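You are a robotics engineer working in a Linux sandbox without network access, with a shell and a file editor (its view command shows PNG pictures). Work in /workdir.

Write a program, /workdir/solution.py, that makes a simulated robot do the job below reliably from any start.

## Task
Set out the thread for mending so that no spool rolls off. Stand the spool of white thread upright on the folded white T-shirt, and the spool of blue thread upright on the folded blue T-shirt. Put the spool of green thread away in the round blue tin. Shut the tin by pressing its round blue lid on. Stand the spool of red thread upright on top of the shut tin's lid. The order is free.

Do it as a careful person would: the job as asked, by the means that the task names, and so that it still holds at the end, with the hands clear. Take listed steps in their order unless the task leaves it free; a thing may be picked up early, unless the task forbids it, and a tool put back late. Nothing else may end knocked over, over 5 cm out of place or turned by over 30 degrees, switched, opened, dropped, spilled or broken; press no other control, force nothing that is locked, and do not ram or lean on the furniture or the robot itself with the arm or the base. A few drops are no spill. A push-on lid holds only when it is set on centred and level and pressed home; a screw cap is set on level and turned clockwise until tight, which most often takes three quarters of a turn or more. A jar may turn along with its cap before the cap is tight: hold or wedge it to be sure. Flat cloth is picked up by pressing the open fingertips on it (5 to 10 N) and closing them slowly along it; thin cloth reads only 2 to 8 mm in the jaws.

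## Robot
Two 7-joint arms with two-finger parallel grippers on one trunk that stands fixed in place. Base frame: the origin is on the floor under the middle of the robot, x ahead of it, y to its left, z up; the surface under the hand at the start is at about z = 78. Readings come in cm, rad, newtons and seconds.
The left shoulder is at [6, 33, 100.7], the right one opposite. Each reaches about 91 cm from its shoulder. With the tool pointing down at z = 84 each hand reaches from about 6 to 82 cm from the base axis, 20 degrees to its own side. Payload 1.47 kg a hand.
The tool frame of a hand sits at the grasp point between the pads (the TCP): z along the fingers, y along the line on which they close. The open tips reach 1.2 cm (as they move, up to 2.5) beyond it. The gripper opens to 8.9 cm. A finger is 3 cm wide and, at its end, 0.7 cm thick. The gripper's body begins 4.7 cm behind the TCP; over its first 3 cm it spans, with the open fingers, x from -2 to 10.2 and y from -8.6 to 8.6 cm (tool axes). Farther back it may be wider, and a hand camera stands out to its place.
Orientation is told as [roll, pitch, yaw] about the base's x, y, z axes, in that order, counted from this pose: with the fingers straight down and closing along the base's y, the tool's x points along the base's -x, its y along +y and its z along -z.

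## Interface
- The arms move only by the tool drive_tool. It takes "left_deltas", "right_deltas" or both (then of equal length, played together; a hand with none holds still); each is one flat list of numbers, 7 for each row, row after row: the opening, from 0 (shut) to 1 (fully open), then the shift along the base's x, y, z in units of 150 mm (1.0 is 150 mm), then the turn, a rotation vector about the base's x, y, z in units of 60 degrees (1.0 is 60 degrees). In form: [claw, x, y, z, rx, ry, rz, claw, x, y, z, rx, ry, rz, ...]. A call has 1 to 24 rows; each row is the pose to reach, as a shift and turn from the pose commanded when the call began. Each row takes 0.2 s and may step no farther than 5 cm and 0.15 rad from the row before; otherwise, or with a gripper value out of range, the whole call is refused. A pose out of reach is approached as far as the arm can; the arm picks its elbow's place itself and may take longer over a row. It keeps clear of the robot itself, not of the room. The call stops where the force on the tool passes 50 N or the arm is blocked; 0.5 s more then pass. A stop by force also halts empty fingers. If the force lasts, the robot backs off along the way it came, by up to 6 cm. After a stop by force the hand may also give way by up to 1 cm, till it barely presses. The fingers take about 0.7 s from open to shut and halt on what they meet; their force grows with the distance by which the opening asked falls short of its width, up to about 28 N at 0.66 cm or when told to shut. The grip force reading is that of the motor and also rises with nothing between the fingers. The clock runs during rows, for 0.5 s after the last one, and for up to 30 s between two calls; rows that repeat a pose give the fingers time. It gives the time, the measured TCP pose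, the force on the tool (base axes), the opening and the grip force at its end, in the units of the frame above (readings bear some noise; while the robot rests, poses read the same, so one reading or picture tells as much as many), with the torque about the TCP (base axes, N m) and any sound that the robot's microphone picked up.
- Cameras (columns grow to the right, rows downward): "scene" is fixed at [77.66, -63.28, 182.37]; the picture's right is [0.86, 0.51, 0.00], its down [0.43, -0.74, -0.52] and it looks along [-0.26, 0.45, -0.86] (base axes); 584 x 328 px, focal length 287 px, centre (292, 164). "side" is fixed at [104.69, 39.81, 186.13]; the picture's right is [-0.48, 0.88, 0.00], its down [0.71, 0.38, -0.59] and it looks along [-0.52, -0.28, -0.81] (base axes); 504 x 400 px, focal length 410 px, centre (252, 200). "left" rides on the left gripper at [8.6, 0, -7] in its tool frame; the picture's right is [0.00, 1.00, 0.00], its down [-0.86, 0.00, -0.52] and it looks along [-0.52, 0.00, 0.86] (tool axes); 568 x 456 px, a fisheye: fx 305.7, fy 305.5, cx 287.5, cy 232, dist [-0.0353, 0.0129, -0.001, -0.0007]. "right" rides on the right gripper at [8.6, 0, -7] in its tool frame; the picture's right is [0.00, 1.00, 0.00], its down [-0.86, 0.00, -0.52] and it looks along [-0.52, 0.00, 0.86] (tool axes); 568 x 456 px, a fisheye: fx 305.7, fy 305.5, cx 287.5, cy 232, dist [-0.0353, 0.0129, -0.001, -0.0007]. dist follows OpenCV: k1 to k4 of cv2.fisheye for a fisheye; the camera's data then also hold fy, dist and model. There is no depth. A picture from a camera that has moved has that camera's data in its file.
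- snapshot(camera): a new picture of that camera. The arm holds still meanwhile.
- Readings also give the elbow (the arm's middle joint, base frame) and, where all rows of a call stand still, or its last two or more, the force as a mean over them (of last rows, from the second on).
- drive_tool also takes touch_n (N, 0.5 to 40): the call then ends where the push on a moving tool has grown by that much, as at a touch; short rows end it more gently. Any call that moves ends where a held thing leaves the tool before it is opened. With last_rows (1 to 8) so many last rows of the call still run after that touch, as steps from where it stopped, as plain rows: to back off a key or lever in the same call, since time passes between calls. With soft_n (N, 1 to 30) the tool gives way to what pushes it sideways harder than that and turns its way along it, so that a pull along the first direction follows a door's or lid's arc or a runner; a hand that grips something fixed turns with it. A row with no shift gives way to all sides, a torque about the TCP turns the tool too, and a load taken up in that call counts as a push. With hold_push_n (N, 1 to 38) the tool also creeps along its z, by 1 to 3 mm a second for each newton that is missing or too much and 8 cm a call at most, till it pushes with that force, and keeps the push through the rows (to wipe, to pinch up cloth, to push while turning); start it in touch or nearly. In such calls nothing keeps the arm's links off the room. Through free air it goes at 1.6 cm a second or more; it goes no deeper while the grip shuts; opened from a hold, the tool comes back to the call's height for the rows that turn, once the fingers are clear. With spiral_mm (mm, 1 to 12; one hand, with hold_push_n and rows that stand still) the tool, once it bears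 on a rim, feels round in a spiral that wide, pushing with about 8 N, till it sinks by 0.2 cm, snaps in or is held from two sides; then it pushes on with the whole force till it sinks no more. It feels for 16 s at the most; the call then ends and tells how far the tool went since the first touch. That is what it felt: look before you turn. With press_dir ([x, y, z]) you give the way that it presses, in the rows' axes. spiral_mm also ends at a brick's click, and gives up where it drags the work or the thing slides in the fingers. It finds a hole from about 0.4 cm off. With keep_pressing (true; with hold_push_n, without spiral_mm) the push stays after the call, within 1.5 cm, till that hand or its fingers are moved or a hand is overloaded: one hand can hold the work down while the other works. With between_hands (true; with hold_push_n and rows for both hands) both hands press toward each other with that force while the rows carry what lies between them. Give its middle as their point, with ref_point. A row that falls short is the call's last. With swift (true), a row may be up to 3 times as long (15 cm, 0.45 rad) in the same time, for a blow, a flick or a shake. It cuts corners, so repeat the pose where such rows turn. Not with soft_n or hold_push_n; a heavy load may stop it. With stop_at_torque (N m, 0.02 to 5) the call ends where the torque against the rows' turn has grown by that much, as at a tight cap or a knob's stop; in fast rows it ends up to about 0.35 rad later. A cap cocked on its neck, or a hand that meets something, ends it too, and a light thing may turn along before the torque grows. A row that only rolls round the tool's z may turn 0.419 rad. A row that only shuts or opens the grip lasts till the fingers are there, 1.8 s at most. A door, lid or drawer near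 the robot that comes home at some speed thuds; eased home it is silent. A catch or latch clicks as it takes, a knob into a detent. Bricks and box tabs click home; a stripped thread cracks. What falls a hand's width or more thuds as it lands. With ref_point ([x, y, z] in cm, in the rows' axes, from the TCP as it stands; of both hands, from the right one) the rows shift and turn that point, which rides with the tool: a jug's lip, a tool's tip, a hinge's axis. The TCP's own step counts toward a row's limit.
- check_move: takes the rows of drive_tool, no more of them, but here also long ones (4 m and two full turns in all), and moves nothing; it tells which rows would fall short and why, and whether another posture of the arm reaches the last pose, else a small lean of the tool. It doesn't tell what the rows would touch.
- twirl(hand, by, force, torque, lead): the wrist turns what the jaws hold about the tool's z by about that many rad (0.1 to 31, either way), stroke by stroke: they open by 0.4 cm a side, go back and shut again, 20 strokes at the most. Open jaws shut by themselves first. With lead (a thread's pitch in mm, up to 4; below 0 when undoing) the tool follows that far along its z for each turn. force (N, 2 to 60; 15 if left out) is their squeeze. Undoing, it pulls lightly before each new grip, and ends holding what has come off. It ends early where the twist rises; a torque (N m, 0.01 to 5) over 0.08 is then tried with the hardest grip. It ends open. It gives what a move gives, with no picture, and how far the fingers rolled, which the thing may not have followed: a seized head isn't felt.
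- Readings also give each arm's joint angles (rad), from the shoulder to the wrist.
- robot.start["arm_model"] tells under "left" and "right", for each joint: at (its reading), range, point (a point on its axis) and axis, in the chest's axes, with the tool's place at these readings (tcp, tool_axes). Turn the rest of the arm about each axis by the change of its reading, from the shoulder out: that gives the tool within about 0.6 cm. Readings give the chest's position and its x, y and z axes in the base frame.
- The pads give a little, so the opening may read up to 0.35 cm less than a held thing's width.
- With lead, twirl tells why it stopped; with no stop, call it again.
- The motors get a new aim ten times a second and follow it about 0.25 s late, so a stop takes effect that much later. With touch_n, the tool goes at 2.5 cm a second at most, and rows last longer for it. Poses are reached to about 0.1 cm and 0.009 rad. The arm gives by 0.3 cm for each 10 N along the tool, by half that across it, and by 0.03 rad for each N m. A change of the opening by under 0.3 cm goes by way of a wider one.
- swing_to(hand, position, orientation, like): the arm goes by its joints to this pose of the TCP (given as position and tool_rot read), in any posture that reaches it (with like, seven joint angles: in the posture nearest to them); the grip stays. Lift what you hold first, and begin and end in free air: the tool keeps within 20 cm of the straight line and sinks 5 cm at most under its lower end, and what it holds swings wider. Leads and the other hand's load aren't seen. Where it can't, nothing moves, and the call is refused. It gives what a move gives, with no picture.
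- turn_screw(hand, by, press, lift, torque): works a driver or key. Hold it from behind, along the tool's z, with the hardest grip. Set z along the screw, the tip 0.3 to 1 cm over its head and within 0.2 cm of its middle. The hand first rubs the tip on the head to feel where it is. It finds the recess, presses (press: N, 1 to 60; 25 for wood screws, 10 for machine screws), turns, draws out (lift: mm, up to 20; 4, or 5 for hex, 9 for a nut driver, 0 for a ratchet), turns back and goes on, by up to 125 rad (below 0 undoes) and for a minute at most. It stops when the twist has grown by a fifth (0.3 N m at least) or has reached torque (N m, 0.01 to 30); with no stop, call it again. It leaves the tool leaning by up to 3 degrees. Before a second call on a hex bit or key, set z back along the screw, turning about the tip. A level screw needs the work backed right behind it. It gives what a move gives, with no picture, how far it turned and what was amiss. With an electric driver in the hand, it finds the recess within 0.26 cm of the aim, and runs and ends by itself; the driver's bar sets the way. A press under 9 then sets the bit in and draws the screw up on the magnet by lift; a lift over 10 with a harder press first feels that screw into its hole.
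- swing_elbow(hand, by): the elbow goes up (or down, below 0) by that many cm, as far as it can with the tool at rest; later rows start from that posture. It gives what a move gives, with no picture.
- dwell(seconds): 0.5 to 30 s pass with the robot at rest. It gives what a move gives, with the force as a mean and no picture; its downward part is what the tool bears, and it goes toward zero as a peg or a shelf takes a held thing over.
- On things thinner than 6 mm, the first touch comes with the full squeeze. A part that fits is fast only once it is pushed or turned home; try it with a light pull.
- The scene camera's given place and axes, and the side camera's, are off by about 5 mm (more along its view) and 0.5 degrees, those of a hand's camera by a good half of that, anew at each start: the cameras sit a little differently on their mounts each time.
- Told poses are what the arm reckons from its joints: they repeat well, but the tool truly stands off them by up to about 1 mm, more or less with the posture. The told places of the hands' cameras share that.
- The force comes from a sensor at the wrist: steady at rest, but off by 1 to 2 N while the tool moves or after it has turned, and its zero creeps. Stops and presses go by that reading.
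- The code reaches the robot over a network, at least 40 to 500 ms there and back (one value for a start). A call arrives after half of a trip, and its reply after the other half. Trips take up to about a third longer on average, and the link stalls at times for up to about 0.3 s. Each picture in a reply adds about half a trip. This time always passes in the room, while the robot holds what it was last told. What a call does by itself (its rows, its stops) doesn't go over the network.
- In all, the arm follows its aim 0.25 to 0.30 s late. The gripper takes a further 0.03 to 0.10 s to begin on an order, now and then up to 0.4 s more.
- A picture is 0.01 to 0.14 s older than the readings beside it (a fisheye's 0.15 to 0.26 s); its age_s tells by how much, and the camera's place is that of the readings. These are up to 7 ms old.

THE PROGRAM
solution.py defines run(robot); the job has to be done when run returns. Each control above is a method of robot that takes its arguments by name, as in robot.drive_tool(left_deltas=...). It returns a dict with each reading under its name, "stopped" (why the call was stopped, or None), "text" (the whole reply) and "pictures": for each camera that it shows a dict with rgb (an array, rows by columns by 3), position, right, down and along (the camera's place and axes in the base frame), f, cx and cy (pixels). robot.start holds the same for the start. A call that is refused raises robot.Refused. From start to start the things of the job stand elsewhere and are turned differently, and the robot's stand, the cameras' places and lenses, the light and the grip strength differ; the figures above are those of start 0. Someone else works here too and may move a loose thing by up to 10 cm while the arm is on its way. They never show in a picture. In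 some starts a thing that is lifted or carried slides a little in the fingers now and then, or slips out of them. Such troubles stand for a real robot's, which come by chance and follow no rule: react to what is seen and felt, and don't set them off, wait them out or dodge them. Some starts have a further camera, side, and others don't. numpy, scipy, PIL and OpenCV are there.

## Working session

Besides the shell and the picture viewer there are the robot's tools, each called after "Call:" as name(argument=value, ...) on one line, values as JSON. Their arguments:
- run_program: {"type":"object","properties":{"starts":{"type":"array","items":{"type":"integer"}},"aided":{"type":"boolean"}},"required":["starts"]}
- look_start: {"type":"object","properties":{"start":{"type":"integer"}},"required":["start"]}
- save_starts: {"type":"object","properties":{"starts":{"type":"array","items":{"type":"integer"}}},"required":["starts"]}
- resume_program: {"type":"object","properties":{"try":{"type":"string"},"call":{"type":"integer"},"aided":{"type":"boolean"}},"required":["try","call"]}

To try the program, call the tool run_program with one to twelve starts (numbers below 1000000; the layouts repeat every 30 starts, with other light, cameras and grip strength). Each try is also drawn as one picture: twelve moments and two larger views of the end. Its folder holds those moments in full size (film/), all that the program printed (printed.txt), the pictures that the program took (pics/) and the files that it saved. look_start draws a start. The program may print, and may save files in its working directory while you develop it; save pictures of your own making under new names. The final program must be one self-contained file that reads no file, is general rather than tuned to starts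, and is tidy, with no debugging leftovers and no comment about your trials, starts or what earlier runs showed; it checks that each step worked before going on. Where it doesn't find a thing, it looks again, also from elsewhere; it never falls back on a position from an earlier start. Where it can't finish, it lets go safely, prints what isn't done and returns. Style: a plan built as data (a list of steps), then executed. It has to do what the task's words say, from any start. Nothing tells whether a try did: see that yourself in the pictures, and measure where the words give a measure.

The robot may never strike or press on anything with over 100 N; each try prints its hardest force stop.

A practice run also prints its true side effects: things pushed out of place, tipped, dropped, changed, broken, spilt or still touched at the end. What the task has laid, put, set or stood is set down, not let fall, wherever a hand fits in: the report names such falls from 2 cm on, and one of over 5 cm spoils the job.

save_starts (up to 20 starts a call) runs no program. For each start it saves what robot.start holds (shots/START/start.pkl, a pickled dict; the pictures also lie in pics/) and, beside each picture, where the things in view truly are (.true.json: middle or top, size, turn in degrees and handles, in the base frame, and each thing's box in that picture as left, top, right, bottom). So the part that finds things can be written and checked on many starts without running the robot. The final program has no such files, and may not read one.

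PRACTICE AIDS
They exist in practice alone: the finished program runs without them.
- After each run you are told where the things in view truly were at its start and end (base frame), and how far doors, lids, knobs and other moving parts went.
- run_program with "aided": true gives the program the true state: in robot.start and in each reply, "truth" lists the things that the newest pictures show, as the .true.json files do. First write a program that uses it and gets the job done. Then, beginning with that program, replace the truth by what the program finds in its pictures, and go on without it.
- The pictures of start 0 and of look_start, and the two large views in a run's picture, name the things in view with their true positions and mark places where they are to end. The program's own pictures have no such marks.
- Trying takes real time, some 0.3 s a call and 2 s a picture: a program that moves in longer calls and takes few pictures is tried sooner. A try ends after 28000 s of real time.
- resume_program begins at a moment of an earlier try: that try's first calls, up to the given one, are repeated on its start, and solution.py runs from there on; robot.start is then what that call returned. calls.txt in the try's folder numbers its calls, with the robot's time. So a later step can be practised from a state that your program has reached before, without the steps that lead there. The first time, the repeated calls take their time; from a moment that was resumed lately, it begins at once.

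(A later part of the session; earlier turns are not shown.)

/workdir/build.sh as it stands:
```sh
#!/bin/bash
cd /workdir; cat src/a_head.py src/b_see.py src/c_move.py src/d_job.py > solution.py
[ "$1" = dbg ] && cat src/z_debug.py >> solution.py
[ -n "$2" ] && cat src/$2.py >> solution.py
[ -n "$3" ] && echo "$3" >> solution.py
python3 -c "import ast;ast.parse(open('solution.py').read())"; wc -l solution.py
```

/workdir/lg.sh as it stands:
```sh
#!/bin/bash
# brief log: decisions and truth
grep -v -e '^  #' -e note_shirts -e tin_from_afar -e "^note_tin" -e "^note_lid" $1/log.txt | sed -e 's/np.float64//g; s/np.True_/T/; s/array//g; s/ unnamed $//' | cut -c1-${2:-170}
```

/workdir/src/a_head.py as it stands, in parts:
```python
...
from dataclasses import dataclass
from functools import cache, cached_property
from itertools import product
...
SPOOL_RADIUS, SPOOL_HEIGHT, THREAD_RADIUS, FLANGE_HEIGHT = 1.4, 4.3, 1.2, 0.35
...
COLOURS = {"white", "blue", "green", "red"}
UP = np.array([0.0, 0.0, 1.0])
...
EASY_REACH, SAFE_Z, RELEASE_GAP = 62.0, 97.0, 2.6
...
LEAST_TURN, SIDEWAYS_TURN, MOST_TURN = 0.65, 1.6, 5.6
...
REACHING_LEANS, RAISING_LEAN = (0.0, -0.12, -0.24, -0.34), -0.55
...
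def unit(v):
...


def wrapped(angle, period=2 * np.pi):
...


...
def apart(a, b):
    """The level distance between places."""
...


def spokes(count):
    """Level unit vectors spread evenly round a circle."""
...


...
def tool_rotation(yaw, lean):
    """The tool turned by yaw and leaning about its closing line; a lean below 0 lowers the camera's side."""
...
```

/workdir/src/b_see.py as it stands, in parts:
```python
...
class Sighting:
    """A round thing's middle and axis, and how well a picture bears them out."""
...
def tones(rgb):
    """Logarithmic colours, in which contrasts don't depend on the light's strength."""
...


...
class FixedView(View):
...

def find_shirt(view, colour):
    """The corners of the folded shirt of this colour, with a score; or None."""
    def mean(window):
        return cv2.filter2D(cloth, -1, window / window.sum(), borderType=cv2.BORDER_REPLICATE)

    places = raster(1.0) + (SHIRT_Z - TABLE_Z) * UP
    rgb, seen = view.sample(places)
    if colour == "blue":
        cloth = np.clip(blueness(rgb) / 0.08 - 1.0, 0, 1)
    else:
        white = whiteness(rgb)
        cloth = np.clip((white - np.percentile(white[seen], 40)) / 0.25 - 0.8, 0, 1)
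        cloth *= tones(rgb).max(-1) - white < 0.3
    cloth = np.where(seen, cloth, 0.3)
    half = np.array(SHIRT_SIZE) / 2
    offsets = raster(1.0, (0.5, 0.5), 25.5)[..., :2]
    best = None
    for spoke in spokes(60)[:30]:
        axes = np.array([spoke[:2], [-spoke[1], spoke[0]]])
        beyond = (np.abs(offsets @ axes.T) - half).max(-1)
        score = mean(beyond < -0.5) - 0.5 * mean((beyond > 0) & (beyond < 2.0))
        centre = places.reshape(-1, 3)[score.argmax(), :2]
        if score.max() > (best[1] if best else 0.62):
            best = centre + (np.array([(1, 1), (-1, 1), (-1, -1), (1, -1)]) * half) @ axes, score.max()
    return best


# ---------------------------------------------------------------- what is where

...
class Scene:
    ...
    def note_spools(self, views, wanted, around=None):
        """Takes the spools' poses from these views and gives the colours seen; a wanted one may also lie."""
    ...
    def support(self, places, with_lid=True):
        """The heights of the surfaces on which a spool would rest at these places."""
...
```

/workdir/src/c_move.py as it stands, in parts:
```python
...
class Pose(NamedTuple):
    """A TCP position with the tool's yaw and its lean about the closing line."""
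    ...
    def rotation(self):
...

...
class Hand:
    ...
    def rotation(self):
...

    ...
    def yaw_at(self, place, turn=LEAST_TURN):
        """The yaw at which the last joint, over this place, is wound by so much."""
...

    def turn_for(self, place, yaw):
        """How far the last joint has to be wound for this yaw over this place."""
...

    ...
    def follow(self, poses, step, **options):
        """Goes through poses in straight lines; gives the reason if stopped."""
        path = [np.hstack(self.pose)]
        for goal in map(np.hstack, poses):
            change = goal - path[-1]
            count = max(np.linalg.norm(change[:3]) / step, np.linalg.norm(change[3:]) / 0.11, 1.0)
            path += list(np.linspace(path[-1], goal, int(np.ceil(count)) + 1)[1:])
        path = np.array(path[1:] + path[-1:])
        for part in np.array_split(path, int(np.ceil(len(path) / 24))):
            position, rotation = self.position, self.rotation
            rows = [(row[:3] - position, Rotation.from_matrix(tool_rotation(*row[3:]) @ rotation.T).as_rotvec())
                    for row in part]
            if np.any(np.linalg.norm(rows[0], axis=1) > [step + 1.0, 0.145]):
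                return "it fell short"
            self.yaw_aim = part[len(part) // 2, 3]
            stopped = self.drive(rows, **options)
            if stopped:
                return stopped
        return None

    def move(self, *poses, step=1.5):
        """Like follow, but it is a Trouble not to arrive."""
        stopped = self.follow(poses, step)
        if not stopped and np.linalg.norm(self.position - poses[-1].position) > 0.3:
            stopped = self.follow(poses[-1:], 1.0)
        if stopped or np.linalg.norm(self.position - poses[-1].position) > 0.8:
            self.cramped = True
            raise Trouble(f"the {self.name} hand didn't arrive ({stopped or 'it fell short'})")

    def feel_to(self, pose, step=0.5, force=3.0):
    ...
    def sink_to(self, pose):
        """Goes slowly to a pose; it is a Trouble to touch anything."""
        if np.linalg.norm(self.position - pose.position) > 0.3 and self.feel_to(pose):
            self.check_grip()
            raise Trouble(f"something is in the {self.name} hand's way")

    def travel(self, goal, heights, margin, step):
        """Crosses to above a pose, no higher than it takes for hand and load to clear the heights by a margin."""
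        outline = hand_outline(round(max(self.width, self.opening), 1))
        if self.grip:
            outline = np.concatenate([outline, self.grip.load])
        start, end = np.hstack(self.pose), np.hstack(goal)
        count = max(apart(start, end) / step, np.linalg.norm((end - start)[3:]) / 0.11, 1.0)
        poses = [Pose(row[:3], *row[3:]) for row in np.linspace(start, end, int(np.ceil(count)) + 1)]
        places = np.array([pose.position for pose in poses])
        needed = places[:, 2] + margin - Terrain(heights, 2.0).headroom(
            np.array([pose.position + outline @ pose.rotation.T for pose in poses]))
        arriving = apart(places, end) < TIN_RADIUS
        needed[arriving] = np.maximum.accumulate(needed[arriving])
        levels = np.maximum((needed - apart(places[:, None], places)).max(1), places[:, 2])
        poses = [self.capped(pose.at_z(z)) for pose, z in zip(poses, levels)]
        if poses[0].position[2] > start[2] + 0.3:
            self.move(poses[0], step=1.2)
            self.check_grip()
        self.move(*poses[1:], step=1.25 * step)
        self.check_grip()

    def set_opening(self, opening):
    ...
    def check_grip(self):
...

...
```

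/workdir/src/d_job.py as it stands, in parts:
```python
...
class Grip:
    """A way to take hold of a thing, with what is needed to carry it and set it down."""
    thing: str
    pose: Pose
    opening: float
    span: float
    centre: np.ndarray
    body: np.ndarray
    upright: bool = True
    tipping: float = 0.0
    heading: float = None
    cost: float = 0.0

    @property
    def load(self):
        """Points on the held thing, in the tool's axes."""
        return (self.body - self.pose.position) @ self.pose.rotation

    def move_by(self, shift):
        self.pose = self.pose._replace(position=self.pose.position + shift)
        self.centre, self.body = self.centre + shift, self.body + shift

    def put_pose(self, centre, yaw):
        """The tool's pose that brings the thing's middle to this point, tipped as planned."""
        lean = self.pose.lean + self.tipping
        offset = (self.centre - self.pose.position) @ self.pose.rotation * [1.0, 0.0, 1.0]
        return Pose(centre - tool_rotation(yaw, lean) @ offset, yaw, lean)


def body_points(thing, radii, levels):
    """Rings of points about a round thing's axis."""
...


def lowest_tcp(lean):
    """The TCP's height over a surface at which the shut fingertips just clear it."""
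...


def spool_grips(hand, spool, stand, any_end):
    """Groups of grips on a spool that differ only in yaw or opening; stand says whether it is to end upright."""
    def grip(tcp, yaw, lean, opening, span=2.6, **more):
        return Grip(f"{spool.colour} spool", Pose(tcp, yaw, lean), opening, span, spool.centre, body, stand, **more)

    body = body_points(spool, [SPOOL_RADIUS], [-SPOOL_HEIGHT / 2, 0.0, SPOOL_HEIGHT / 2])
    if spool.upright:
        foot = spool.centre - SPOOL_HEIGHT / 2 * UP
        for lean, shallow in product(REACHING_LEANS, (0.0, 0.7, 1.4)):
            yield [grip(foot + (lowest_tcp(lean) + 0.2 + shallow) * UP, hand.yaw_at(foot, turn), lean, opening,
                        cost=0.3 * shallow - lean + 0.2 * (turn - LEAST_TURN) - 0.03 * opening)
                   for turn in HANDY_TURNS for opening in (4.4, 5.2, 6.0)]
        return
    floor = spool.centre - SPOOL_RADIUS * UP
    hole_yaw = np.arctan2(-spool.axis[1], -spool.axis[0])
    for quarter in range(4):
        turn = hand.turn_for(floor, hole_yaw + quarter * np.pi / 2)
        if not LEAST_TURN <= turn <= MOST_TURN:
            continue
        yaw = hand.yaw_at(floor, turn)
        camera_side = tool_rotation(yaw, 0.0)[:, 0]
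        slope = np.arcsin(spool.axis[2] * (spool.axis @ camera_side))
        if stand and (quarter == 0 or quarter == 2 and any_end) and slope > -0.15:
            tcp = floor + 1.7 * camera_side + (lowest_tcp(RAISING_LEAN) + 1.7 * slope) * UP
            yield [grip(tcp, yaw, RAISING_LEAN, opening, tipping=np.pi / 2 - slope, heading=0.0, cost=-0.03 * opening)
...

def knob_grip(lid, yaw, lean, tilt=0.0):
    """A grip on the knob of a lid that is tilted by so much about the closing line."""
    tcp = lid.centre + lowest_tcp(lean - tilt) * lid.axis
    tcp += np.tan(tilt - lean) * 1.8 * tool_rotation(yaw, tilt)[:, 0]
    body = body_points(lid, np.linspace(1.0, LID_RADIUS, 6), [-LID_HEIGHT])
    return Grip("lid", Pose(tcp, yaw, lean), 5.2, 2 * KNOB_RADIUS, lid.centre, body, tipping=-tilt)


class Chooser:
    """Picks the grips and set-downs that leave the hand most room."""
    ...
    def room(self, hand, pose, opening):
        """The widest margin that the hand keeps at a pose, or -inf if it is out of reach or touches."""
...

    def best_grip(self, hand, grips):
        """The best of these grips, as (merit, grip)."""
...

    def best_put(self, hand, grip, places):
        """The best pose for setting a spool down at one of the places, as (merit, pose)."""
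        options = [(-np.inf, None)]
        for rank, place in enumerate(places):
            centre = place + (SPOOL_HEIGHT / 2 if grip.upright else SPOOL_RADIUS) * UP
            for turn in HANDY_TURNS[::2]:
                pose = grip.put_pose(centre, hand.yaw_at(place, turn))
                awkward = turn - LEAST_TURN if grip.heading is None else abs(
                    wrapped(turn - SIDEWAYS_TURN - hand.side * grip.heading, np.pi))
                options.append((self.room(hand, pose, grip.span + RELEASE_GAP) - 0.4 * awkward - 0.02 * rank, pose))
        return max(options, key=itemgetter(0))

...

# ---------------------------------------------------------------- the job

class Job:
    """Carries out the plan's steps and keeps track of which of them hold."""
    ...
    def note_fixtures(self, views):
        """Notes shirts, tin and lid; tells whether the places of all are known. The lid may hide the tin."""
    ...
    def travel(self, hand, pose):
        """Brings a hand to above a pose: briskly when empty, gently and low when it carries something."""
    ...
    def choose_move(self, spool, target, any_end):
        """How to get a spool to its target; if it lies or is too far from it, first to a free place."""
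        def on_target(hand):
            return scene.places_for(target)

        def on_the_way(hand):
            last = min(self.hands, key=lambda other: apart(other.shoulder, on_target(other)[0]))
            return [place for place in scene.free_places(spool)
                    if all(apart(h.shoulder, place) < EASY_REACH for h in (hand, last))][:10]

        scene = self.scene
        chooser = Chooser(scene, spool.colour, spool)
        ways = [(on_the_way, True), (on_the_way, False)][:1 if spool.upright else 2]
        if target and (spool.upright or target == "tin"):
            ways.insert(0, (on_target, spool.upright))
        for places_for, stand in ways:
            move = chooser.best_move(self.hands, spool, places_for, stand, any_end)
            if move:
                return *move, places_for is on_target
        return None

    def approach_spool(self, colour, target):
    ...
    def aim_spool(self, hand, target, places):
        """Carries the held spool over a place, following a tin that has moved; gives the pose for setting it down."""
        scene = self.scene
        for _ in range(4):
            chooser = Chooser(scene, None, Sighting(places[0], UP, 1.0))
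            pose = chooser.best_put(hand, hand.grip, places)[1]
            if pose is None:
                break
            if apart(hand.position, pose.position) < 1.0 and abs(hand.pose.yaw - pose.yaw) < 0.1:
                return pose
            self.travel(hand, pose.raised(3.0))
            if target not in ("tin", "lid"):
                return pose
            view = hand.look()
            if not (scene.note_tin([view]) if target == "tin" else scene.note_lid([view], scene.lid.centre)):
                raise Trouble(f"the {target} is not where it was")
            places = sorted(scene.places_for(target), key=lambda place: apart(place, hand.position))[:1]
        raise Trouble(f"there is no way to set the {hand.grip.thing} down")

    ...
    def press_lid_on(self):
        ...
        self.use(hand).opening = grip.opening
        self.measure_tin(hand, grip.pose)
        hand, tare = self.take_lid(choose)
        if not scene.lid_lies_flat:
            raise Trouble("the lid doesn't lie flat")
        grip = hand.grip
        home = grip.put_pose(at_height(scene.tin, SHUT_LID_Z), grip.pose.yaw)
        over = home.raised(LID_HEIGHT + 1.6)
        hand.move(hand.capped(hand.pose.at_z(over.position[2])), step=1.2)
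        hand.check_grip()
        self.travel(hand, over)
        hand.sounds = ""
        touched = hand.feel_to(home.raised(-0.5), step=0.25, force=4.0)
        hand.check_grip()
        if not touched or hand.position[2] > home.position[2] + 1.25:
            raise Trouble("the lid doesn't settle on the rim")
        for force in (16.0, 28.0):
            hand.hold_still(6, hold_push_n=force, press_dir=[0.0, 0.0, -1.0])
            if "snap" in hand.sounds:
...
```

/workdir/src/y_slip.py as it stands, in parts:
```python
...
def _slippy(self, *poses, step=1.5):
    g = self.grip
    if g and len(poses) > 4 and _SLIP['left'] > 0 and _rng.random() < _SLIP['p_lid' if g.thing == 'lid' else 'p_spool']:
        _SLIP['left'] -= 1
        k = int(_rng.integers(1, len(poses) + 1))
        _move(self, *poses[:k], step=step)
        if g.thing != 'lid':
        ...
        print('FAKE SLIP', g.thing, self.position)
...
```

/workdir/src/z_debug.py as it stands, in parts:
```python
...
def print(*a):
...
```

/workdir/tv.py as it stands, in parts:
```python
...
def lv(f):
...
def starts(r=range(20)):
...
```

View /workdir/v/a.png

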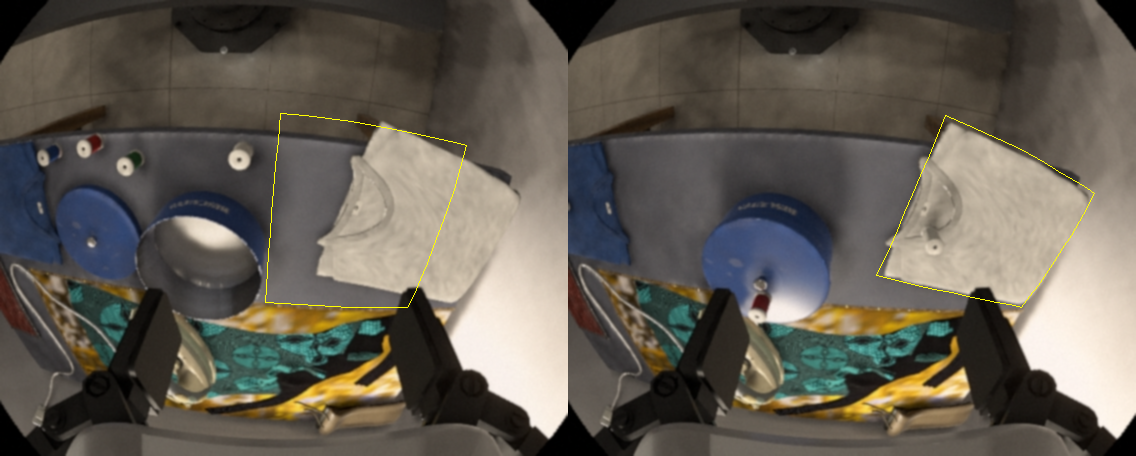

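```bash
cd /workdir && cat > ts14.py <<'E'
exec(open('tv.py').read())
def surveys():
    for d in sorted(glob.glob('runs/0[1-9]*')):
        fs=sorted(glob.glob(d+'/view*.pkl'))
        T={}
        if not fs or not os.path.exists(d+'/log.txt') or 'TRUE' not in open(d+'/log.txt').read(): continue
        pairs=[]
        for a,b in zip(fs,fs[1:]):
            if a.endswith('left.pkl') and b.endswith('right.pkl') and int(b[-13:-10])==int(a[-12:-9])+1: pairs.append((a,b))
        for a,b in pairs[:1]+pairs[-1:]:
            (va,Ta),(vb,Tb)=lv(a),lv(b)
            if va.tcp[2]>110 and vb.tcp[2]>110: yield a[5:-9],[va,vb],Ta+Tb
    it=starts()
    for a in it:
        b=next(it); yield a[0],[a[1],b[1]],a[2]
if __name__=='__main__':
    if len(sys.argv)>1: exec(open(sys.argv[1]).read())
    E={'white':[], 'blue':[]}
    for name,vs,T in surveys():
        for c in sys.argv[2:] or ['white']:
            t=[t for t in T if 'shirt' in t['name'] and (t['centre'][1]>0)==(c=='white')]
            if not t: continue
            rs=[find_shirt(v,c) for v in vs]; f=[r for r in rs if r]
            if not f: print(name,c,'none'); continue
            r=max(f,key=lambda r:r[1]); e=apart(r[0].mean(0),t[0]['centre']); other=max([q[1] for q in f if apart(q[0].mean(0),t[0]['centre'])>6],default=0)
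            E[c].append((e,r[1],other))
            if e>2.5: print(name,c,round(e,1),round(float(r[1]),2))
    for c in E:
        if E[c]: print(c,len(E[c]),'err',np.percentile(np.array(E[c])[:,0],[50,90,100]),'score',np.percentile(np.array(E[c])[:,1],[0,10,50]),'other',np.array(E[c])[:,2].max())
E
echo > e0.py; time python3 ts14.py e0.py white blue
python3 - <<'E'
s=open('/workdir/src/b_see.py').read()
f=s[s.index('def find_shirt'):s.index('# ---------------------------------------------------------------- what is where')]
f=f.replace("""        cloth = np.clip((white - np.percentile(white[seen], 40)) / 0.25 - 0.8, 0, 1)
""","""        brightest = ndimage.percentile_filter(np.where(seen, white, 0.0), 25, size=19, mode="constant").max()
        least = max(np.percentile(white[seen], 40) + 0.2, brightest - 0.35)
        cloth = np.clip((white - least) / 0.25, 0, 1)
""")
open('/workdir/e1.py','w').write(f)
E
python3 ts14.py e1.py white
```

```text
019_start35/view_003 white 12.8 0.74
shot3l white 4.0 0.74
white 104 err [ 1.12  1.15 12.81] score [0.69 0.77 0.89] other 0.7537573575973511
blue 104 err [1.   1.42 1.75] score [0.84 0.89 0.93] other 0.6734657883644104
white 104 err [1.12 1.12 1.53] score [0.76 0.82 0.9 ] other 0.7537574768066406
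real	0m31.754s
user	0m31.508s
sys	0m0.196s
```

```bash
cd /workdir && sed -i "s/            if e>2.5: print(name,c,round(e,1),round(float(r\[1\]),2))/            if e>2.5 or other>0.66: print(name,c,round(e,1),[q and (q[0].mean(0),round(float(q[1]),2)) for q in rs],t[0]['centre'])/" ts14.py && python3 ts14.py e1.py white blue | sed 's/array//g' | tail -22
```

```text
017_start17/view_001 blue 0.0 [(([ 50., -18.]), 0.67), (([ 46., -38.]), 0.93)] [46.0, -38.0, 79.0]
018_start17/view_008 white 1.1 [(([46., 40.]), 0.96), (([ 22., -55.]), 0.69)] [46.5, 41.0, 79.0]
018_start17/view_008 blue 0.0 [(([ 47., -17.]), 0.66), (([ 46., -38.]), 0.95)] [46.0, -38.0, 79.0]
018_start17/view_156 white 1.1 [(([46., 40.]), 0.95), (([ 22., -55.]), 0.69)] [46.5, 41.0, 79.0]
018_start19/view_008 white 1.1 [(([51., 45.]), 0.9), (([ 22., -53.]), 0.67)] [51.5, 46.0, 79.0]
018_start2/view_008 white 1.1 [(([51., 40.]), 0.89), (([ 22., -55.]), 0.71)] [51.5, 41.0, 79.0]
018_start7/view_008 white 0.5 [(([51., 41.]), 0.9), (([ 22., -55.]), 0.67)] [51.5, 41.0, 79.0]
019_start30/view_003 white 1.1 [(([51., 47.]), 0.86), (([ 22., -50.]), 0.68)] [51.1, 48.1, 79.0]
019_start32/view_150 white 0.5 [(([51., 41.]), 0.91), (([ 22., -49.]), 0.67)] [51.5, 41.0, 79.0]
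019_start33/view_139 white 1.3 [(([50., 49.]), 0.78), (([ 22., -55.]), 0.68)] [51.2, 49.6, 79.0]
019_start36/view_003 white 1.3 [(([55., 44.]), 0.82), (([ 25., -55.]), 0.68)] [55.6, 45.2, 79.0]
019_start37/view_003 white 1.1 [(([51., 40.]), 0.9), (([ 22., -55.]), 0.69)] [51.5, 41.0, 79.0]
019_start38/view_003 white 1.1 [(([51., 40.]), 0.91), (([ 22., -55.]), 0.71)] [51.5, 41.0, 79.0]
019_start38/view_114 white 1.1 [(([51., 40.]), 0.89), (([ 22., -55.]), 0.69)] [51.5, 41.0, 79.0]
019_start39/view_003 white 1.1 [(([51., 40.]), 0.86), (([ 22., -51.]), 0.67)] [51.5, 41.0, 79.0]
019_start39/view_118 white 1.1 [(([51., 40.]), 0.85), (([ 22., -55.]), 0.72)] [51.5, 41.0, 79.0]
019_start41/view_003 white 1.1 [(([51., 45.]), 0.91), (([ 22., -53.]), 0.74)] [51.5, 46.0, 79.0]
019_start41/view_138 white 1.1 [(([51., 45.]), 0.88), (([ 22., -53.]), 0.67)] [51.5, 46.0, 79.0]
shot11l white 1.1 [(([51., 45.]), 0.92), (([ 22., -43.]), 0.7)] [51.5, 46.0, 79.0]
shot14l white 0.9 [(([49., 49.]), 0.89), (([ 22., -37.]), 0.72)] [48.7, 49.8, 79.0]
white 104 err [1.12 1.12 1.53] score [0.76 0.82 0.9 ] other 0.7537574768066406
blue 104 err [1.   1.42 1.75] score [0.84 0.89 0.93] other 0.6734657883644104
```

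```bash
cd /workdir && python3 - <<'E'
p='src/b_see.py'; s=open(p).read()
s=s.replace("""        cloth = np.clip((white - np.percentile(white[seen], 40)) / 0.25 - 0.8, 0, 1)
        cloth *= tones(rgb).max(-1) - white < 0.3
    cloth = np.where(seen, cloth, 0.3)
""","""        brightest = ndimage.percentile_filter(white * seen, 25, size=19, mode="constant").max()
        least = max(np.percentile(white[seen], 40) + 0.2, brightest - 0.35)
        cloth = np.clip((white - least) / 0.25, 0, 1) * (tones(rgb).max(-1) - white < 0.3)
    cloth = seen * (cloth - 0.3)
""")
s=s.replace("window / window.sum(), borderType=cv2.BORDER_REPLICATE)","window / window.sum(), borderType=cv2.BORDER_CONSTANT)")
s=s.replace("(best[1] if best else 0.62)","(best[1] if best else 0.53)")
open(p,'w').write(s)
E
sed -i 's/other>0.66/other>0.5/' ts14.py; python3 ts14.py e0.py white blue | sed 's/array//g' | tail
```

```text
white 104 err [1.12 1.12 1.53] score [0.61 0.67 0.75] other 0.0
blue 104 err [1.   1.42 1.75] score [0.69 0.74 0.78] other 0.0
```

```bash
cd /workdir && python3 - <<'E'
p='src/c_move.py'; s=open(p).read()
s=s.replace('''                return "it fell short"
''','''                self.cramped = True
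                return "it fell short"
''')
s=s.replace('''        """Like follow, but it is a Trouble not to arrive."""''','''        """Like follow, but it is a Trouble not to arrive or to lose the held thing."""''')
s=s.replace('''        if stopped or np.linalg.norm(self.position - poses[-1].position) > 0.8:
            self.cramped = True
''','''        self.check_grip()
        if stopped or np.linalg.norm(self.position - poses[-1].position) > 0.8:
            self.cramped |= not stopped
''')
s=s.replace('''            self.move(poses[0], step=1.2)
            self.check_grip()
        self.move(*poses[1:], step=1.25 * step)
        self.check_grip()
''','''            self.move(poses[0], step=1.2)
        self.move(*poses[1:], step=1.25 * step)
''')
open(p,'w').write(s)

p='src/d_job.py'; s=open(p).read()
s=s.replace('''step=1.2)
        hand.check_grip()
        self.travel(hand, over)''','''step=1.2)
        self.travel(hand, over)''')
s=s.replace('''    upright: bool = True
    tipping: float = 0.0
    heading: float = None
    cost: float = 0.0
''','''    tipping: float = 0.0
    cost: float = 0.0
    lying_axis: np.ndarray = None

    @property
    def upright(self):
        """Whether the thing is set down standing."""
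        return self.lying_axis is None
''')
a=s.index("def spool_grips("); b=s.index("def knob_grip(")
s=s[:a]+'''def spool_grip(spool, pose, opening, span=2.6, tipping=0.0, cost=0.0, lying_axis=None):
    body = body_points(spool, [SPOOL_RADIUS], [-SPOOL_HEIGHT / 2, 0.0, SPOOL_HEIGHT / 2])
    return Grip(f"{spool.colour} spool", pose, opening, span, spool.centre, body, tipping,
                cost - 0.03 * (opening - span), lying_axis)


def facing(hand, spool, quarter):
    """Over a lying spool, the yaw so many quarter turns from having the camera at its top end.

    Gives the yaw, the camera's side and the spool's slope toward it; or None if the wrist doesn't turn so far.
    """
    turn = hand.turn_for(spool.centre, np.arctan2(-spool.axis[1], -spool.axis[0]) + quarter * np.pi / 2)
    if not LEAST_TURN <= turn <= MOST_TURN:
        return None
    yaw = hand.yaw_at(spool.centre, turn)
    camera_side = tool_rotation(yaw, 0.0)[:, 0]
    return yaw, camera_side, np.arcsin(spool.axis[2] * (spool.axis @ camera_side))


def standing_grips(hand, spool):
    """Groups of grips on a standing spool; those of a group differ only in yaw and opening."""
    for lean, shallow in product(REACHING_LEANS, (0.0, 0.7, 1.4)):
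        tcp = spool.centre + (lowest_tcp(lean) + 0.2 + shallow - SPOOL_HEIGHT / 2) * UP
        yield [spool_grip(spool, Pose(tcp, hand.yaw_at(tcp, turn), lean), opening,
                          cost=0.3 * shallow - lean + 0.2 * (turn - LEAST_TURN))
               for turn in HANDY_TURNS for opening in (4.4, 5.2, 6.0)]


def raising_grips(hand, spool, quarters):
    """Groups of grips on one end of a lying spool, by which it is tipped upright."""
    for yaw, camera_side, slope in filter(None, (facing(hand, spool, quarter) for quarter in quarters)):
        tcp = spool.centre + 1.7 * camera_side + (lowest_tcp(RAISING_LEAN) + 1.7 * slope - SPOOL_RADIUS) * UP
        if slope > -0.15:
            yield [spool_grip(spool, Pose(tcp, yaw, RAISING_LEAN), opening, tipping=np.pi / 2 - slope)
                   for opening in (4.4, 5.2, 6.0)]


def lying_grips(hand, spool):
    """Groups of grips that leave a spool lying: end to end, or on a flange, since a pad jams between the two."""
    for quarter in range(4):
        if not facing(hand, spool, quarter):
            continue
        yaw, camera_side, slope = facing(hand, spool, quarter)
        span, shifts = (SPOOL_HEIGHT, (0.0, 0.8, -0.8)) if quarter % 2 else (2.6, (1.2, -1.2))
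        for lean, shift in product((0.0, -0.3, 0.3, -0.5), shifts):
            tcp = spool.centre + (shift - 1.4 * np.tan(lean)) * camera_side
            tcp += (lowest_tcp(lean) + abs(slope) - SPOOL_RADIUS) * UP
            yield [spool_grip(spool, Pose(tcp, yaw, lean), span + gap, span, -slope, abs(lean) + 0.3 * abs(shift),
                              spool.axis) for gap in (1.6, 2.4, 3.2)]


'''+s[b:]
a=s.index("    def best_put("); b=s.index("# ---------------------------------------------------------------- the job")
s=s[:a]+'''    def raising_merit(self, hand, spool):
        """How well a lying spool could be stood up, taken over both of its ends."""
        return np.mean([max([-2.0] + [self.best_grip(hand, grips)[0] for grips in raising_grips(hand, spool, [end])])
                        for end in (0, 2)])

    def best_put(self, hand, grip, places, final):
        """The best pose for setting a spool down at one of the places, as (merit, pose).

        Unless the place is final, a spool that is laid down has to lie ready for being stood up.
        """
        best = -np.inf, None
        for (rank, place), turn in product(enumerate(places), HANDY_TURNS[::2]):
            centre = place + (SPOOL_HEIGHT / 2 if grip.upright else SPOOL_RADIUS) * UP
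            pose = grip.put_pose(centre, hand.yaw_at(place, turn))
            awkward = abs(wrapped(turn - SIDEWAYS_TURN, np.pi)) if pose.lean > 0.5 else turn - LEAST_TURN
            merit = self.room(hand, pose, grip.span + RELEASE_GAP) - 0.4 * awkward - 0.02 * rank
            if merit > best[0] and not (final or grip.upright):
                axis = pose.rotation @ grip.pose.rotation.T @ grip.lying_axis
                merit += self.raising_merit(hand, Sighting(centre, unit(axis * [1, 1, 0]), 1.0)) - 1.5
            best = max(best, (merit, pose), key=itemgetter(0))
        return best

    def best_move(self, hands, spool, grips_for, places_for, final):
        """The best (hand, grip, places) out of grips_for(hand, spool) and places_for(hand); or None."""
        best, best_merit = None, -np.inf
        for hand in hands:
            places = places_for(hand)
            stretch = 0.01 * max((apart(hand.shoulder, place) for place in [spool.centre, *places[:1]]))
            for grips in grips_for(hand, spool):
                merit, grip = self.best_grip(hand, grips)
                if merit - stretch > best_merit:
                    merit += 0.5 * (self.best_put(hand, grip, places, final)[0] - self.MARGINS[-1]) - stretch
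                    if merit > best_merit:
                        best, best_merit = (hand, grip, places), merit
        return best


'''+s[b:]
s=s.replace('''        ways = [(on_the_way, True), (on_the_way, False)][:1 if spool.upright else 2]
        if target and (spool.upright or target == "tin"):
            ways.insert(0, (on_target, spool.upright))
        for places_for, stand in ways:
            move = chooser.best_move(self.hands, spool, places_for, stand, any_end)
            if move:
                return *move, places_for is on_target
        return None
''','''        if spool.upright:
            ways = [(standing_grips, on_target)] * bool(target) + [(standing_grips, on_the_way)]
        else:
            raising = partial(raising_grips, quarters=(0, 2) if any_end else (0,))
            ways = [(lying_grips, on_target)] * (target == "tin") + [(raising, on_the_way), (lying_grips, on_the_way)]
        for grips_for, places_for in ways:
            move = chooser.best_move(self.hands, spool, grips_for, places_for, places_for is on_target)
            if move:
                return *move, places_for is on_target
        return None
''')
s=s.replace("pose = chooser.best_put(hand, hand.grip, places)[1]","pose = chooser.best_put(hand, hand.grip, places, bool(target))[1]")
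open(p,'w').write(s)
p='src/a_head.py'; s=open(p).read()
s=s.replace("from functools import cache, cached_property","from functools import cache, cached_property, partial")
open(p,'w').write(s)
E
cat > t15.py <<'E'
# offline: planning for lying spools all over the table
import pickle,sys,time,numpy as np
exec(''.join(open('src/%s.py'%n).read() for n in ('a_head','b_see','c_move','d_job')))
np.set_printoptions(precision=1,suppress=True)
class R: pass
import json,glob
def setup(s):
    r=R(); r.start=pickle.load(open(f'shots/{s}/start.pkl','rb')); j=Job(r); sc=j.scene
    vs=[h.first_view for h in j.hands]; j.note_fixtures(vs); sc.note_spools(vs,COLOURS); return j
rng=np.random.default_rng(1)
for s in map(int,sys.argv[1:]):
    j=setup(s); sc=j.scene; from collections import Counter; C=Counter(); tt=[]
    for k in range(40):
        col=['white','blue'][k%2]; sg=1 if col=='white' else -1
        old=sc.spools.get(col)
        while True:
            p=np.array([rng.uniform(sc.tin[0]-19,sc.tin[0]+2),sg*rng.uniform(5,50),0.]); 
            lv=sc.support(p+2.3*spokes(8))
            if np.ptp(lv)<0.1 and lv[0] in (78,80) and all(apart(p,o.centre)>4 for c,o in sc.spools.items() if c!=col): break
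        p[2]=lv[0]+1.4; a=rng.uniform(0,6.28); sp=Sighting(p,np.array([np.cos(a),np.sin(a),0]),1,col); seq=''
        for n in range(4):
            sc.spools[col]=sp; t=time.time(); m=j.choose_move(sp,col,False); tt.append(time.time()-t)
            if m is None: seq+='X'; print(s,'stuck',sp.centre,sp.axis,sc.tin); break
            h,g,pl,d=m
            if g.upright: seq+='R'; break
            seq+='e' if g.span>4 else 'f'
            del sc.spools[col]
            pose=Chooser(sc,None,Sighting(pl[0],UP,1)).best_put(h,g,pl,False)[1]
            Rr=pose.rotation@g.pose.rotation.T
            sp=Sighting(pose.position+Rr@(sp.centre-g.pose.position),unit(Rr@sp.axis*[1,1,0]),1,col)
        C[seq]+=1; sc.spools[col]=old
    print(s,sc.tin,dict(C),'max t %.1f'%max(tt))
E
python3 t15.py 1 7 6
```

```text
1 [51.1 11.9 86.5] {'R': 29, 'eR': 11} max t 0.3
7 [55.2 12.5 86.5] {'eR': 12, 'R': 27, 'fR': 1} max t 0.5
6 stuck [47.3  5.9 79.4] [-0.2  1.   0. ] [60.7 12.4 86.5]
6 [60.7 12.4 86.5] {'R': 25, 'fR': 6, 'eR': 8, 'X': 1} max t 0.8
```

```bash
cd /workdir && sed -i 's/k = int(_rng.integers(1, len(poses) + 1))/k = int(_rng.integers(len(poses) \/\/ 3, len(poses) + 1))/' src/y_slip.py && ./build.sh dbg y_slip "_SLIP.update(p_lid=0,p_spool=0.5,left=2)"
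```

```text
1560 solution.py
```

Call:
run_program(starts=[37,5,6,9,10,11], aided=true)

```text
start 37: the program ran to its end; ended at 403 s after 178 calls; force stops 0; side effects: none; picture: runs/020_start37/film.png
truly, at the start (base frame, cm): thread spool middle [38.4, 17.4, 80.1], turned 102.0 degrees; folded t-shirt middle [51.5, 41.0, 79.0], turned 0.0 degrees; thread spool middle [41.2, -17.8, 80.1], turned -82.0 degrees; folded t-shirt middle [51.0, -38.0, 79.0], turned 0.0 degrees; thread spool middle [38.4, 6.1, 80.1], turned 76.0 degrees; sewing tin middle [56.0, 12.5, 82.2], turned -90.0 degrees; thread spool middle [41.4, -6.6, 80.1], turned 19.0 degrees; lid middle [56.0, -9.5, 79.7], turned -90.0 degrees
truly, at the end (base frame, cm): thread spool middle [51.0, 40.0, 82.2], turned 138.0 degrees; folded t-shirt middle [51.5, 41.0, 79.0], turned 0.0 degrees; thread spool middle [50.9, -38.0, 82.2], turned -77.0 degrees; folded t-shirt middle [51.0, -38.0, 79.0], turned 0.0 degrees; thread spool middle [56.0, 12.4, 80.5], turned 95.0 degrees; sewing tin middle [56.2, 12.4, 82.2], turned -90.0 degrees; thread spool middle [59.7, 12.3, 89.1], turned 43.0 degrees; lid middle [56.2, 12.4, 86.8], turned -90.0 degrees
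truly, parts that move: iron's heat dial turns from 0 (shut) to 270 (open) degrees: 0 at the start, 0 to 0 on the way, 0 at the end; iron's steam burst button slides from 0 (shut) to 3 (open) mm: -0 at the start, -0 to -0 on the way, -0 at the end; iron's spray button slides from 0 (shut) to 3 (open) mm: -0 at the start, -0 to -0 on the way, -0 at the end; iron's filler flap turns from 0 (shut) to 100 (open) degrees: -0 at the start, -0 to -0 on the way, -0 at the end
T: stand the white spool on the white shirt: fake slip
T: stand the white spool on the white shirt: fake slip
T: stand the blue spool on the blue shirt: the right hand doesn't hold the blue spool (any more)
All done.

start 5: the program ran to its end; ended at 488 s after 223 calls; force stops 0; side effects: none; picture: runs/020_start5/film.png
truly, at the start (base frame, cm): thread spool middle [39.6, 18.2, 80.1], turned 174.0 degrees; folded t-shirt middle [49.5, 49.8, 79.0], turned 169.0 degrees; thread spool middle [39.5, -16.0, 80.1], turned 145.0 degrees; folded t-shirt middle [51.0, -38.0, 79.0], turned 0.0 degrees; thread spool middle [41.2, 1.2, 80.1], turned 139.0 degrees; sewing tin middle [56.0, 12.5, 82.2], turned -90.0 degrees; thread spool middle [38.3, -6.2, 80.1], turned 22.0 degrees; lid middle [56.0, -9.5, 79.7], turned -90.0 degrees
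truly, at the end (base frame, cm): thread spool middle [41.9, 43.9, 82.2], turned 65.0 degrees; folded t-shirt middle [49.6, 49.8, 79.0], turned 169.0 degrees; thread spool middle [50.1, -38.1, 82.2], turned 110.0 degrees; folded t-shirt middle [51.0, -38.0, 79.0], turned 0.0 degrees; thread spool middle [56.1, 19.4, 80.5], turned 167.0 degrees; sewing tin middle [56.2, 19.5, 82.2], turned -89.0 degrees; thread spool middle [59.4, 21.3, 89.1], turned 60.0 degrees; lid middle [56.2, 19.5, 86.8], turned -90.0 degrees
truly, parts that move: iron's heat dial turns from 0 (shut) to 270 (open) degrees: 0 at the start, 0 to 0 on the way, 0 at the end; iron's steam burst button slides from 0 (shut) to 3 (open) mm: -0 at the start, -0 to -0 on the way, -0 at the end; iron's spray button slides from 0 (shut) to 3 (open) mm: -0 at the start, -0 to -0 on the way, -0 at the end; iron's steam slider slides from 0 (shut) to 8 (open) mm: 0 at the start, 0 to 0 on the way, 0 at the end; iron's filler flap turns from 0 (shut) to 100 (open) degrees: -0 at the start, -0 to -0 on the way, -0 at the end
T: stand the white spool on the white shirt: fake slip
T: stand the white spool on the white shirt: the tin seems to have been moved
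T: stand the blue spool on the blue shirt: fake slip
T: stand the white spool on the white shirt: the left hand doesn't hold the white spool (any more)
All done.

start 6: the program ran to its end; ended at 587 s after 278 calls; force stops 0; side effects: none; picture: runs/020_start6/film.png
truly, at the start (base frame, cm): thread spool middle [45.8, 21.7, 80.1], turned 33.0 degrees; folded t-shirt middle [55.6, 45.2, 79.0], turned -4.0 degrees; thread spool middle [46.6, 0.7, 80.1], turned 120.0 degrees; folded t-shirt middle [53.6, -44.5, 79.0], turned 177.0 degrees; thread spool middle [43.3, 8.0, 80.1], turned -169.0 degrees; sewing tin middle [61.0, 12.5, 82.2], turned -90.0 degrees; thread spool middle [46.9, -13.0, 80.1], turned -148.0 degrees; lid middle [61.0, -9.5, 79.7], turned -90.0 degrees
truly, at the end (base frame, cm): thread spool middle [50.1, 36.1, 82.2], turned 55.0 degrees; folded t-shirt middle [55.6, 45.2, 79.0], turned -4.0 degrees; thread spool middle [53.0, -44.0, 82.2], turned 67.0 degrees; folded t-shirt middle [53.6, -44.5, 79.0], turned 177.0 degrees; thread spool middle [61.1, 12.3, 80.5], turned -155.0 degrees; sewing tin middle [61.2, 12.5, 82.2], turned -90.0 degrees; thread spool middle [64.9, 12.3, 89.1], turned -119.0 degrees; lid middle [61.2, 12.5, 86.8], turned -90.0 degrees
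truly, parts that move: iron's heat dial turns from 0 (shut) to 270 (open) degrees: 0 at the start, 0 to 0 on the way, 0 at the end; iron's steam burst button slides from 0 (shut) to 3 (open) mm: -0 at the start, -0 to -0 on the way, -0 at the end; iron's spray button slides from 0 (shut) to 3 (open) mm: -0 at the start, -0 to -0 on the way, -0 at the end; iron's steam slider slides from 0 (shut) to 8 (open) mm: 0 at the start, 0 to 0 on the way, 0 at the end; iron's filler flap turns from 0 (shut) to 100 (open) degrees: -0 at the start, -0 to -0 on the way, -0 at the end
T: stand the white spool on the white shirt: fake slip
T: stand the white spool on the white shirt: fake slip
T: stand the white spool on the white shirt: no hand can take the white spool where it is
T: stand the white spool on the white shirt: no hand can take the white spool where it is
All done.

start 9: the program ran to its end; ended at 331 s after 171 calls; force stops 0; side effects: none; picture: runs/020_start9/film.png
truly, at the start (base frame, cm): thread spool middle [42.3, 12.9, 80.1], turned -71.0 degrees; folded t-shirt middle [51.5, 41.0, 79.0], turned 0.0 degrees; thread spool middle [42.9, -8.2, 80.1], turned -171.0 degrees; folded t-shirt middle [51.0, -38.0, 79.0], turned 0.0 degrees; thread spool middle [39.3, 3.9, 80.1], turned -110.0 degrees; sewing tin middle [56.0, 12.5, 82.2], turned -90.0 degrees; thread spool middle [42.6, -2.6, 80.1], turned 123.0 degrees; lid middle [56.0, -9.5, 79.7], turned -90.0 degrees
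truly, at the end (base frame, cm): thread spool middle [51.1, 40.1, 82.2], turned -34.0 degrees; folded t-shirt middle [51.5, 41.0, 79.0], turned 0.0 degrees; thread spool middle [50.0, -38.0, 82.2], turned -166.0 degrees; folded t-shirt middle [51.0, -38.0, 79.0], turned 0.0 degrees; thread spool middle [56.1, 12.5, 80.5], turned -102.0 degrees; sewing tin middle [56.3, 12.4, 82.2], turned -90.0 degrees; thread spool middle [59.9, 12.4, 89.1], turned 151.0 degrees; lid middle [56.3, 12.4, 86.8], turned -89.0 degrees
truly, parts that move: iron's heat dial turns from 0 (shut) to 270 (open) degrees: 0 at the start, 0 to 0 on the way, 0 at the end; iron's steam burst button slides from 0 (shut) to 3 (open) mm: -0 at the start, -0 to -0 on the way, -0 at the end; iron's spray button slides from 0 (shut) to 3 (open) mm: -0 at the start, -0 to -0 on the way, -0 at the end; iron's steam slider slides from 0 (shut) to 8 (open) mm: 0 at the start, 0 to 0 on the way, 0 at the end; iron's filler flap turns from 0 (shut) to 100 (open) degrees: -0 at the start, -0 to -0 on the way, -0 at the end
T: stand the white spool on the white shirt: fake slip
T: stand the white spool on the white shirt: fake slip
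All done.

start 10: the program ran to its end; ended at 293 s after 142 calls; force stops 0; side effects: none; picture: runs/020_start10/film.png
truly, at the start (base frame, cm): thread spool middle [40.0, 5.8, 80.1], turned -77.0 degrees; folded t-shirt middle [51.5, 36.0, 79.0], turned 0.0 degrees; thread spool middle [41.6, -15.5, 80.1], turned -159.0 degrees; folded t-shirt middle [48.7, -47.0, 79.0], turned 6.0 degrees; thread spool middle [39.0, 0.5, 80.1], turned -76.0 degrees; sewing tin middle [56.0, 7.5, 82.2], turned -90.0 degrees; thread spool middle [39.7, -5.4, 80.1], turned 133.0 degrees; lid middle [56.0, -14.5, 79.7], turned -90.0 degrees
truly, at the end (base frame, cm): thread spool middle [51.0, 34.9, 82.2], turned -75.0 degrees; folded t-shirt middle [51.5, 36.0, 79.0], turned 0.0 degrees; thread spool middle [48.1, -47.1, 82.2], turned 157.0 degrees; folded t-shirt middle [48.7, -47.0, 79.0], turned 6.0 degrees; thread spool middle [56.0, 7.6, 80.5], turned -118.0 degrees; sewing tin middle [56.2, 7.6, 82.2], turned -90.0 degrees; thread spool middle [59.8, 7.6, 89.1], turned 157.0 degrees; lid middle [56.2, 7.6, 86.8], turned -90.0 degrees
truly, parts that move: iron's heat dial turns from 0 (shut) to 270 (open) degrees: 0 at the start, 0 to 0 on the way, 0 at the end; iron's steam burst button slides from 0 (shut) to 3 (open) mm: -0 at the start, -0 to -0 on the way, -0 at the end; iron's spray button slides from 0 (shut) to 3 (open) mm: -0 at the start, -0 to -0 on the way, -0 at the end; iron's steam slider slides from 0 (shut) to 8 (open) mm: 0 at the start, 0 to 0 on the way, 0 at the end; iron's filler flap turns from 0 (shut) to 100 (open) degrees: -0 at the start, -0 to -0 on the way, -0 at the end
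T: stand the white spool on the white shirt: fake slip
All done.

start 11: the program ran to its end; ended at 319 s after 161 calls; force stops 0; side effects: none; picture: runs/020_start11/film.png
truly, at the start (base frame, cm): thread spool middle [39.9, 20.0, 80.1], turned 53.0 degrees; folded t-shirt middle [51.5, 46.0, 79.0], turned 0.0 degrees; thread spool middle [42.6, -7.6, 80.1], turned -47.0 degrees; folded t-shirt middle [48.7, -44.4, 79.0], turned -173.0 degrees; thread spool middle [40.1, 6.7, 80.1], turned -156.0 degrees; sewing tin middle [56.0, 17.5, 82.2], turned -90.0 degrees; thread spool middle [38.9, 2.0, 80.1], turned 83.0 degrees; lid middle [56.0, -4.5, 79.7], turned -90.0 degrees
truly, at the end (base frame, cm): thread spool middle [50.9, 45.0, 82.2], turned 89.0 degrees; folded t-shirt middle [51.5, 46.0, 79.0], turned 0.0 degrees; thread spool middle [47.9, -42.9, 82.2], turned -95.0 degrees; folded t-shirt middle [48.7, -44.4, 79.0], turned -173.0 degrees; thread spool middle [56.1, 17.4, 80.5], turned 173.0 degrees; sewing tin middle [56.2, 17.4, 82.2], turned -90.0 degrees; thread spool middle [59.8, 17.3, 89.1], turned 103.0 degrees; lid middle [56.2, 17.4, 86.8], turned -90.0 degrees
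truly, parts that move: iron's heat dial turns from 0 (shut) to 270 (open) degrees: 0 at the start, 0 to 0 on the way, 0 at the end; iron's steam burst button slides from 0 (shut) to 3 (open) mm: -0 at the start, -0 to -0 on the way, -0 at the end; iron's spray button slides from 0 (shut) to 3 (open) mm: -0 at the start, -0 to -0 on the way, -0 at the end; iron's steam slider slides from 0 (shut) to 8 (open) mm: 0 at the start, 0 to 0 on the way, 0 at the end; iron's filler flap turns from 0 (shut) to 100 (open) degrees: -0 at the start, -0 to -0 on the way, -0 at the end
T: stand the blue spool on the blue shirt: fake slip
T: stand the blue spool on the blue shirt: fake slip
All done.
```

```bash
cd /workdir && ./lg.sh runs/020_start6 150 | grep -v "^right_elbow\|^chest" | sed -E 's/(green|red|blue)\[[^]]*\](\[[^]]*\])?[0-9.]+ ?//g' | awk '/FAKE/{f=1} f' | grep -v "^note_spools [0-9.]*s *$" | head -48; echo; grep -B9 "doesn't hold" runs/020_start5/log.txt | sed -e 's/ q \[[^]]*\]//' | cut -c1-140
```

```text
FAKE SLIP white spool [48.5  28.54 86.04]
    TRUE spool[49.0, 24.4, 79.4]/90
Trouble while trying to stand the white spool on the white shirt: fake slip
note_spools 0.8s white[48.98 24.25 79.4 ][0.05 1.   0.  ]0.94
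choose_move 0.2s ('left', ([49.06, 25.95, 81.17]), (4.87), -0.55, 6.0, True, ([50., 36., 80.]), False)
note_spools 0.7s white[48.84 24.23 79.4 ][-0.06 -1.   -0.  ]0.93
choose_move 0.4s ('left', ([48.79, 23.47, 81.08]), (1.71), 0.3, 5.800000000000001, False, ([50., 36., 80.]), False)
note_spools 0.5s white[48.95 24.39 79.4 ][-0.04 -1.   -0.  ]0.90
note_spools 0.6s white[48.97 24.39 79.4 ][-0.05 -1.   -0.  ]1.09
    TRUE spool[48.9, 24.5, 79.4]/89
    TRUE spool[49.0, 24.4, 84.4]/89
    TRUE spool[49.7, 33.2, 84.5]/89
    TRUE spool[49.3, 32.4, 84.4]/61
FAKE SLIP white spool [49.37 32.49 86.16]
    TRUE spool[47.5, 27.3, 80.3]/122
Trouble while trying to stand the white spool on the white shirt: fake slip
choose_move 0.7s ('right', ([46.25,  0.41, 80.95]), (0.65), 0.0, 6.0, True, ([ 53., -44.,  80.]), True)
    TRUE spool[46.6, 0.7, 80.2]/1
    TRUE spool[46.6, 0.6, 83.2]/1
    TRUE spool[49.6, -20.9, 83.7]/1
    TRUE spool[53.1, -43.9, 85.2]/1
    TRUE spool[53.0, -44.0, 82.1]/1
    TRUE spool[53.0, -44.0, 82.2]/0
choose_move 0.5s ('left', ([42.98,  7.84, 80.95]), (0.65), 0.0, 6.0, True, ([60.13, 11.77, 78.4 ]), True)
    TRUE spool[43.3, 8.0, 80.2]/0
    TRUE spool[43.3, 8.0, 87.0]/0
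    TRUE spool[60.1, 11.8, 91.7]/0
    TRUE spool[60.9, 12.4, 84.0]/0
    TRUE spool[60.9, 12.4, 80.6]/0
    TRUE spool[60.9, 12.4, 80.5]/0
    TRUE lid[61.0, -9.6, 79.7]/0
    TRUE lid[61.1, -9.6, 90.0]/0
    TRUE lid[61.0, 12.4, 90.1]/0
    TRUE spool[61.0, 12.4, 80.5]/0 tin[61.1, 12.5, 82.2]/0 lid[61.1, 12.5, 86.8]/0
    TRUE spool[61.2, 12.3, 80.5]/0 tin[61.2, 12.5, 82.2]/0 lid[61.2, 12.5, 86.8]/0
    TRUE spool[61.1, 12.3, 80.5]/0
choose_move 0.6s ('left', ([ 46.7 , -13.06,  80.95]), (0.65), 0.0, 6.0, True, ([64.62, 12.42, 86.95]), True)
    TRUE spool[46.9, -13.1, 80.2]/0
    TRUE spool[46.9, -13.1, 83.2]/0
    TRUE spool[54.9, -1.6, 90.1]/0
    TRUE spool[64.6, 12.5, 93.6]/0
    TRUE spool[64.8, 12.3, 92.6]/0
    TRUE spool[64.9, 12.3, 89.1]/0
note_spools 0.7s white[47.53 27.13 80.17][-0.   -0.92 -0.4 ]0.82
choose_move 0.2s ('left', ([47.53, 25.5 , 82.23]), (4.85), 0.3, 5.800000000000001, False, ([50., 36., 80.]), False)
note_spools 0.8s white[47.35 27.05 79.96][ 0.04 -0.87 -0.5 ]0.85
note_spools 0.6s white[47.33 27.76 81.1 ][ 0.12 -0.99  0.11]0.62
choose_move 0.4s ('left', ([47.33, 27.76, 82.45]), (3.39), 0.0, 7.5, False, ([50., 36., 80.]), False)

  #185 l t398.5 n11 [41.0, 41.27, 83.16] [-0.002, -0.552, -0.771] F [0.1, 0.1, -0.3] w 6.0 
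  #186 l t400.0 n2 [41.0, 41.26, 83.17] [-0.002, -0.552, -0.771] F [-0.1, 0.2, -0.1] w 2.76 
    TRUE spool[42.2, 40.1, 81.4]/89
  #187 l t401.9 n5 [41.08, 41.25, 87.63] [0.0, -0.552, -0.772] F [0.0, 0.3, -0.6] w 2.76 
    TRUE spool[42.3, 40.1, 85.9]/89
  #188 l t406.4 n19 [41.2, 41.49, 88.09] [0.004, 0.279, -2.679] F [-0.2, -0.5, 0.0] w 2.76 
    TRUE spool[41.3, 41.5, 85.7]/42
  #189 l t410.1 n18 [41.43, 41.64, 87.91] [-0.012, 0.899, 2.164] F [-0.6, 0.4, 0.0] w 0.0 ['stopped in row 16 (left hand): the held thing le
    TRUE spool[39.1, 42.7, 81.4]/90
Trouble while trying to stand the white spool on the white shirt: the left hand doesn't hold the white spool (any more)
```

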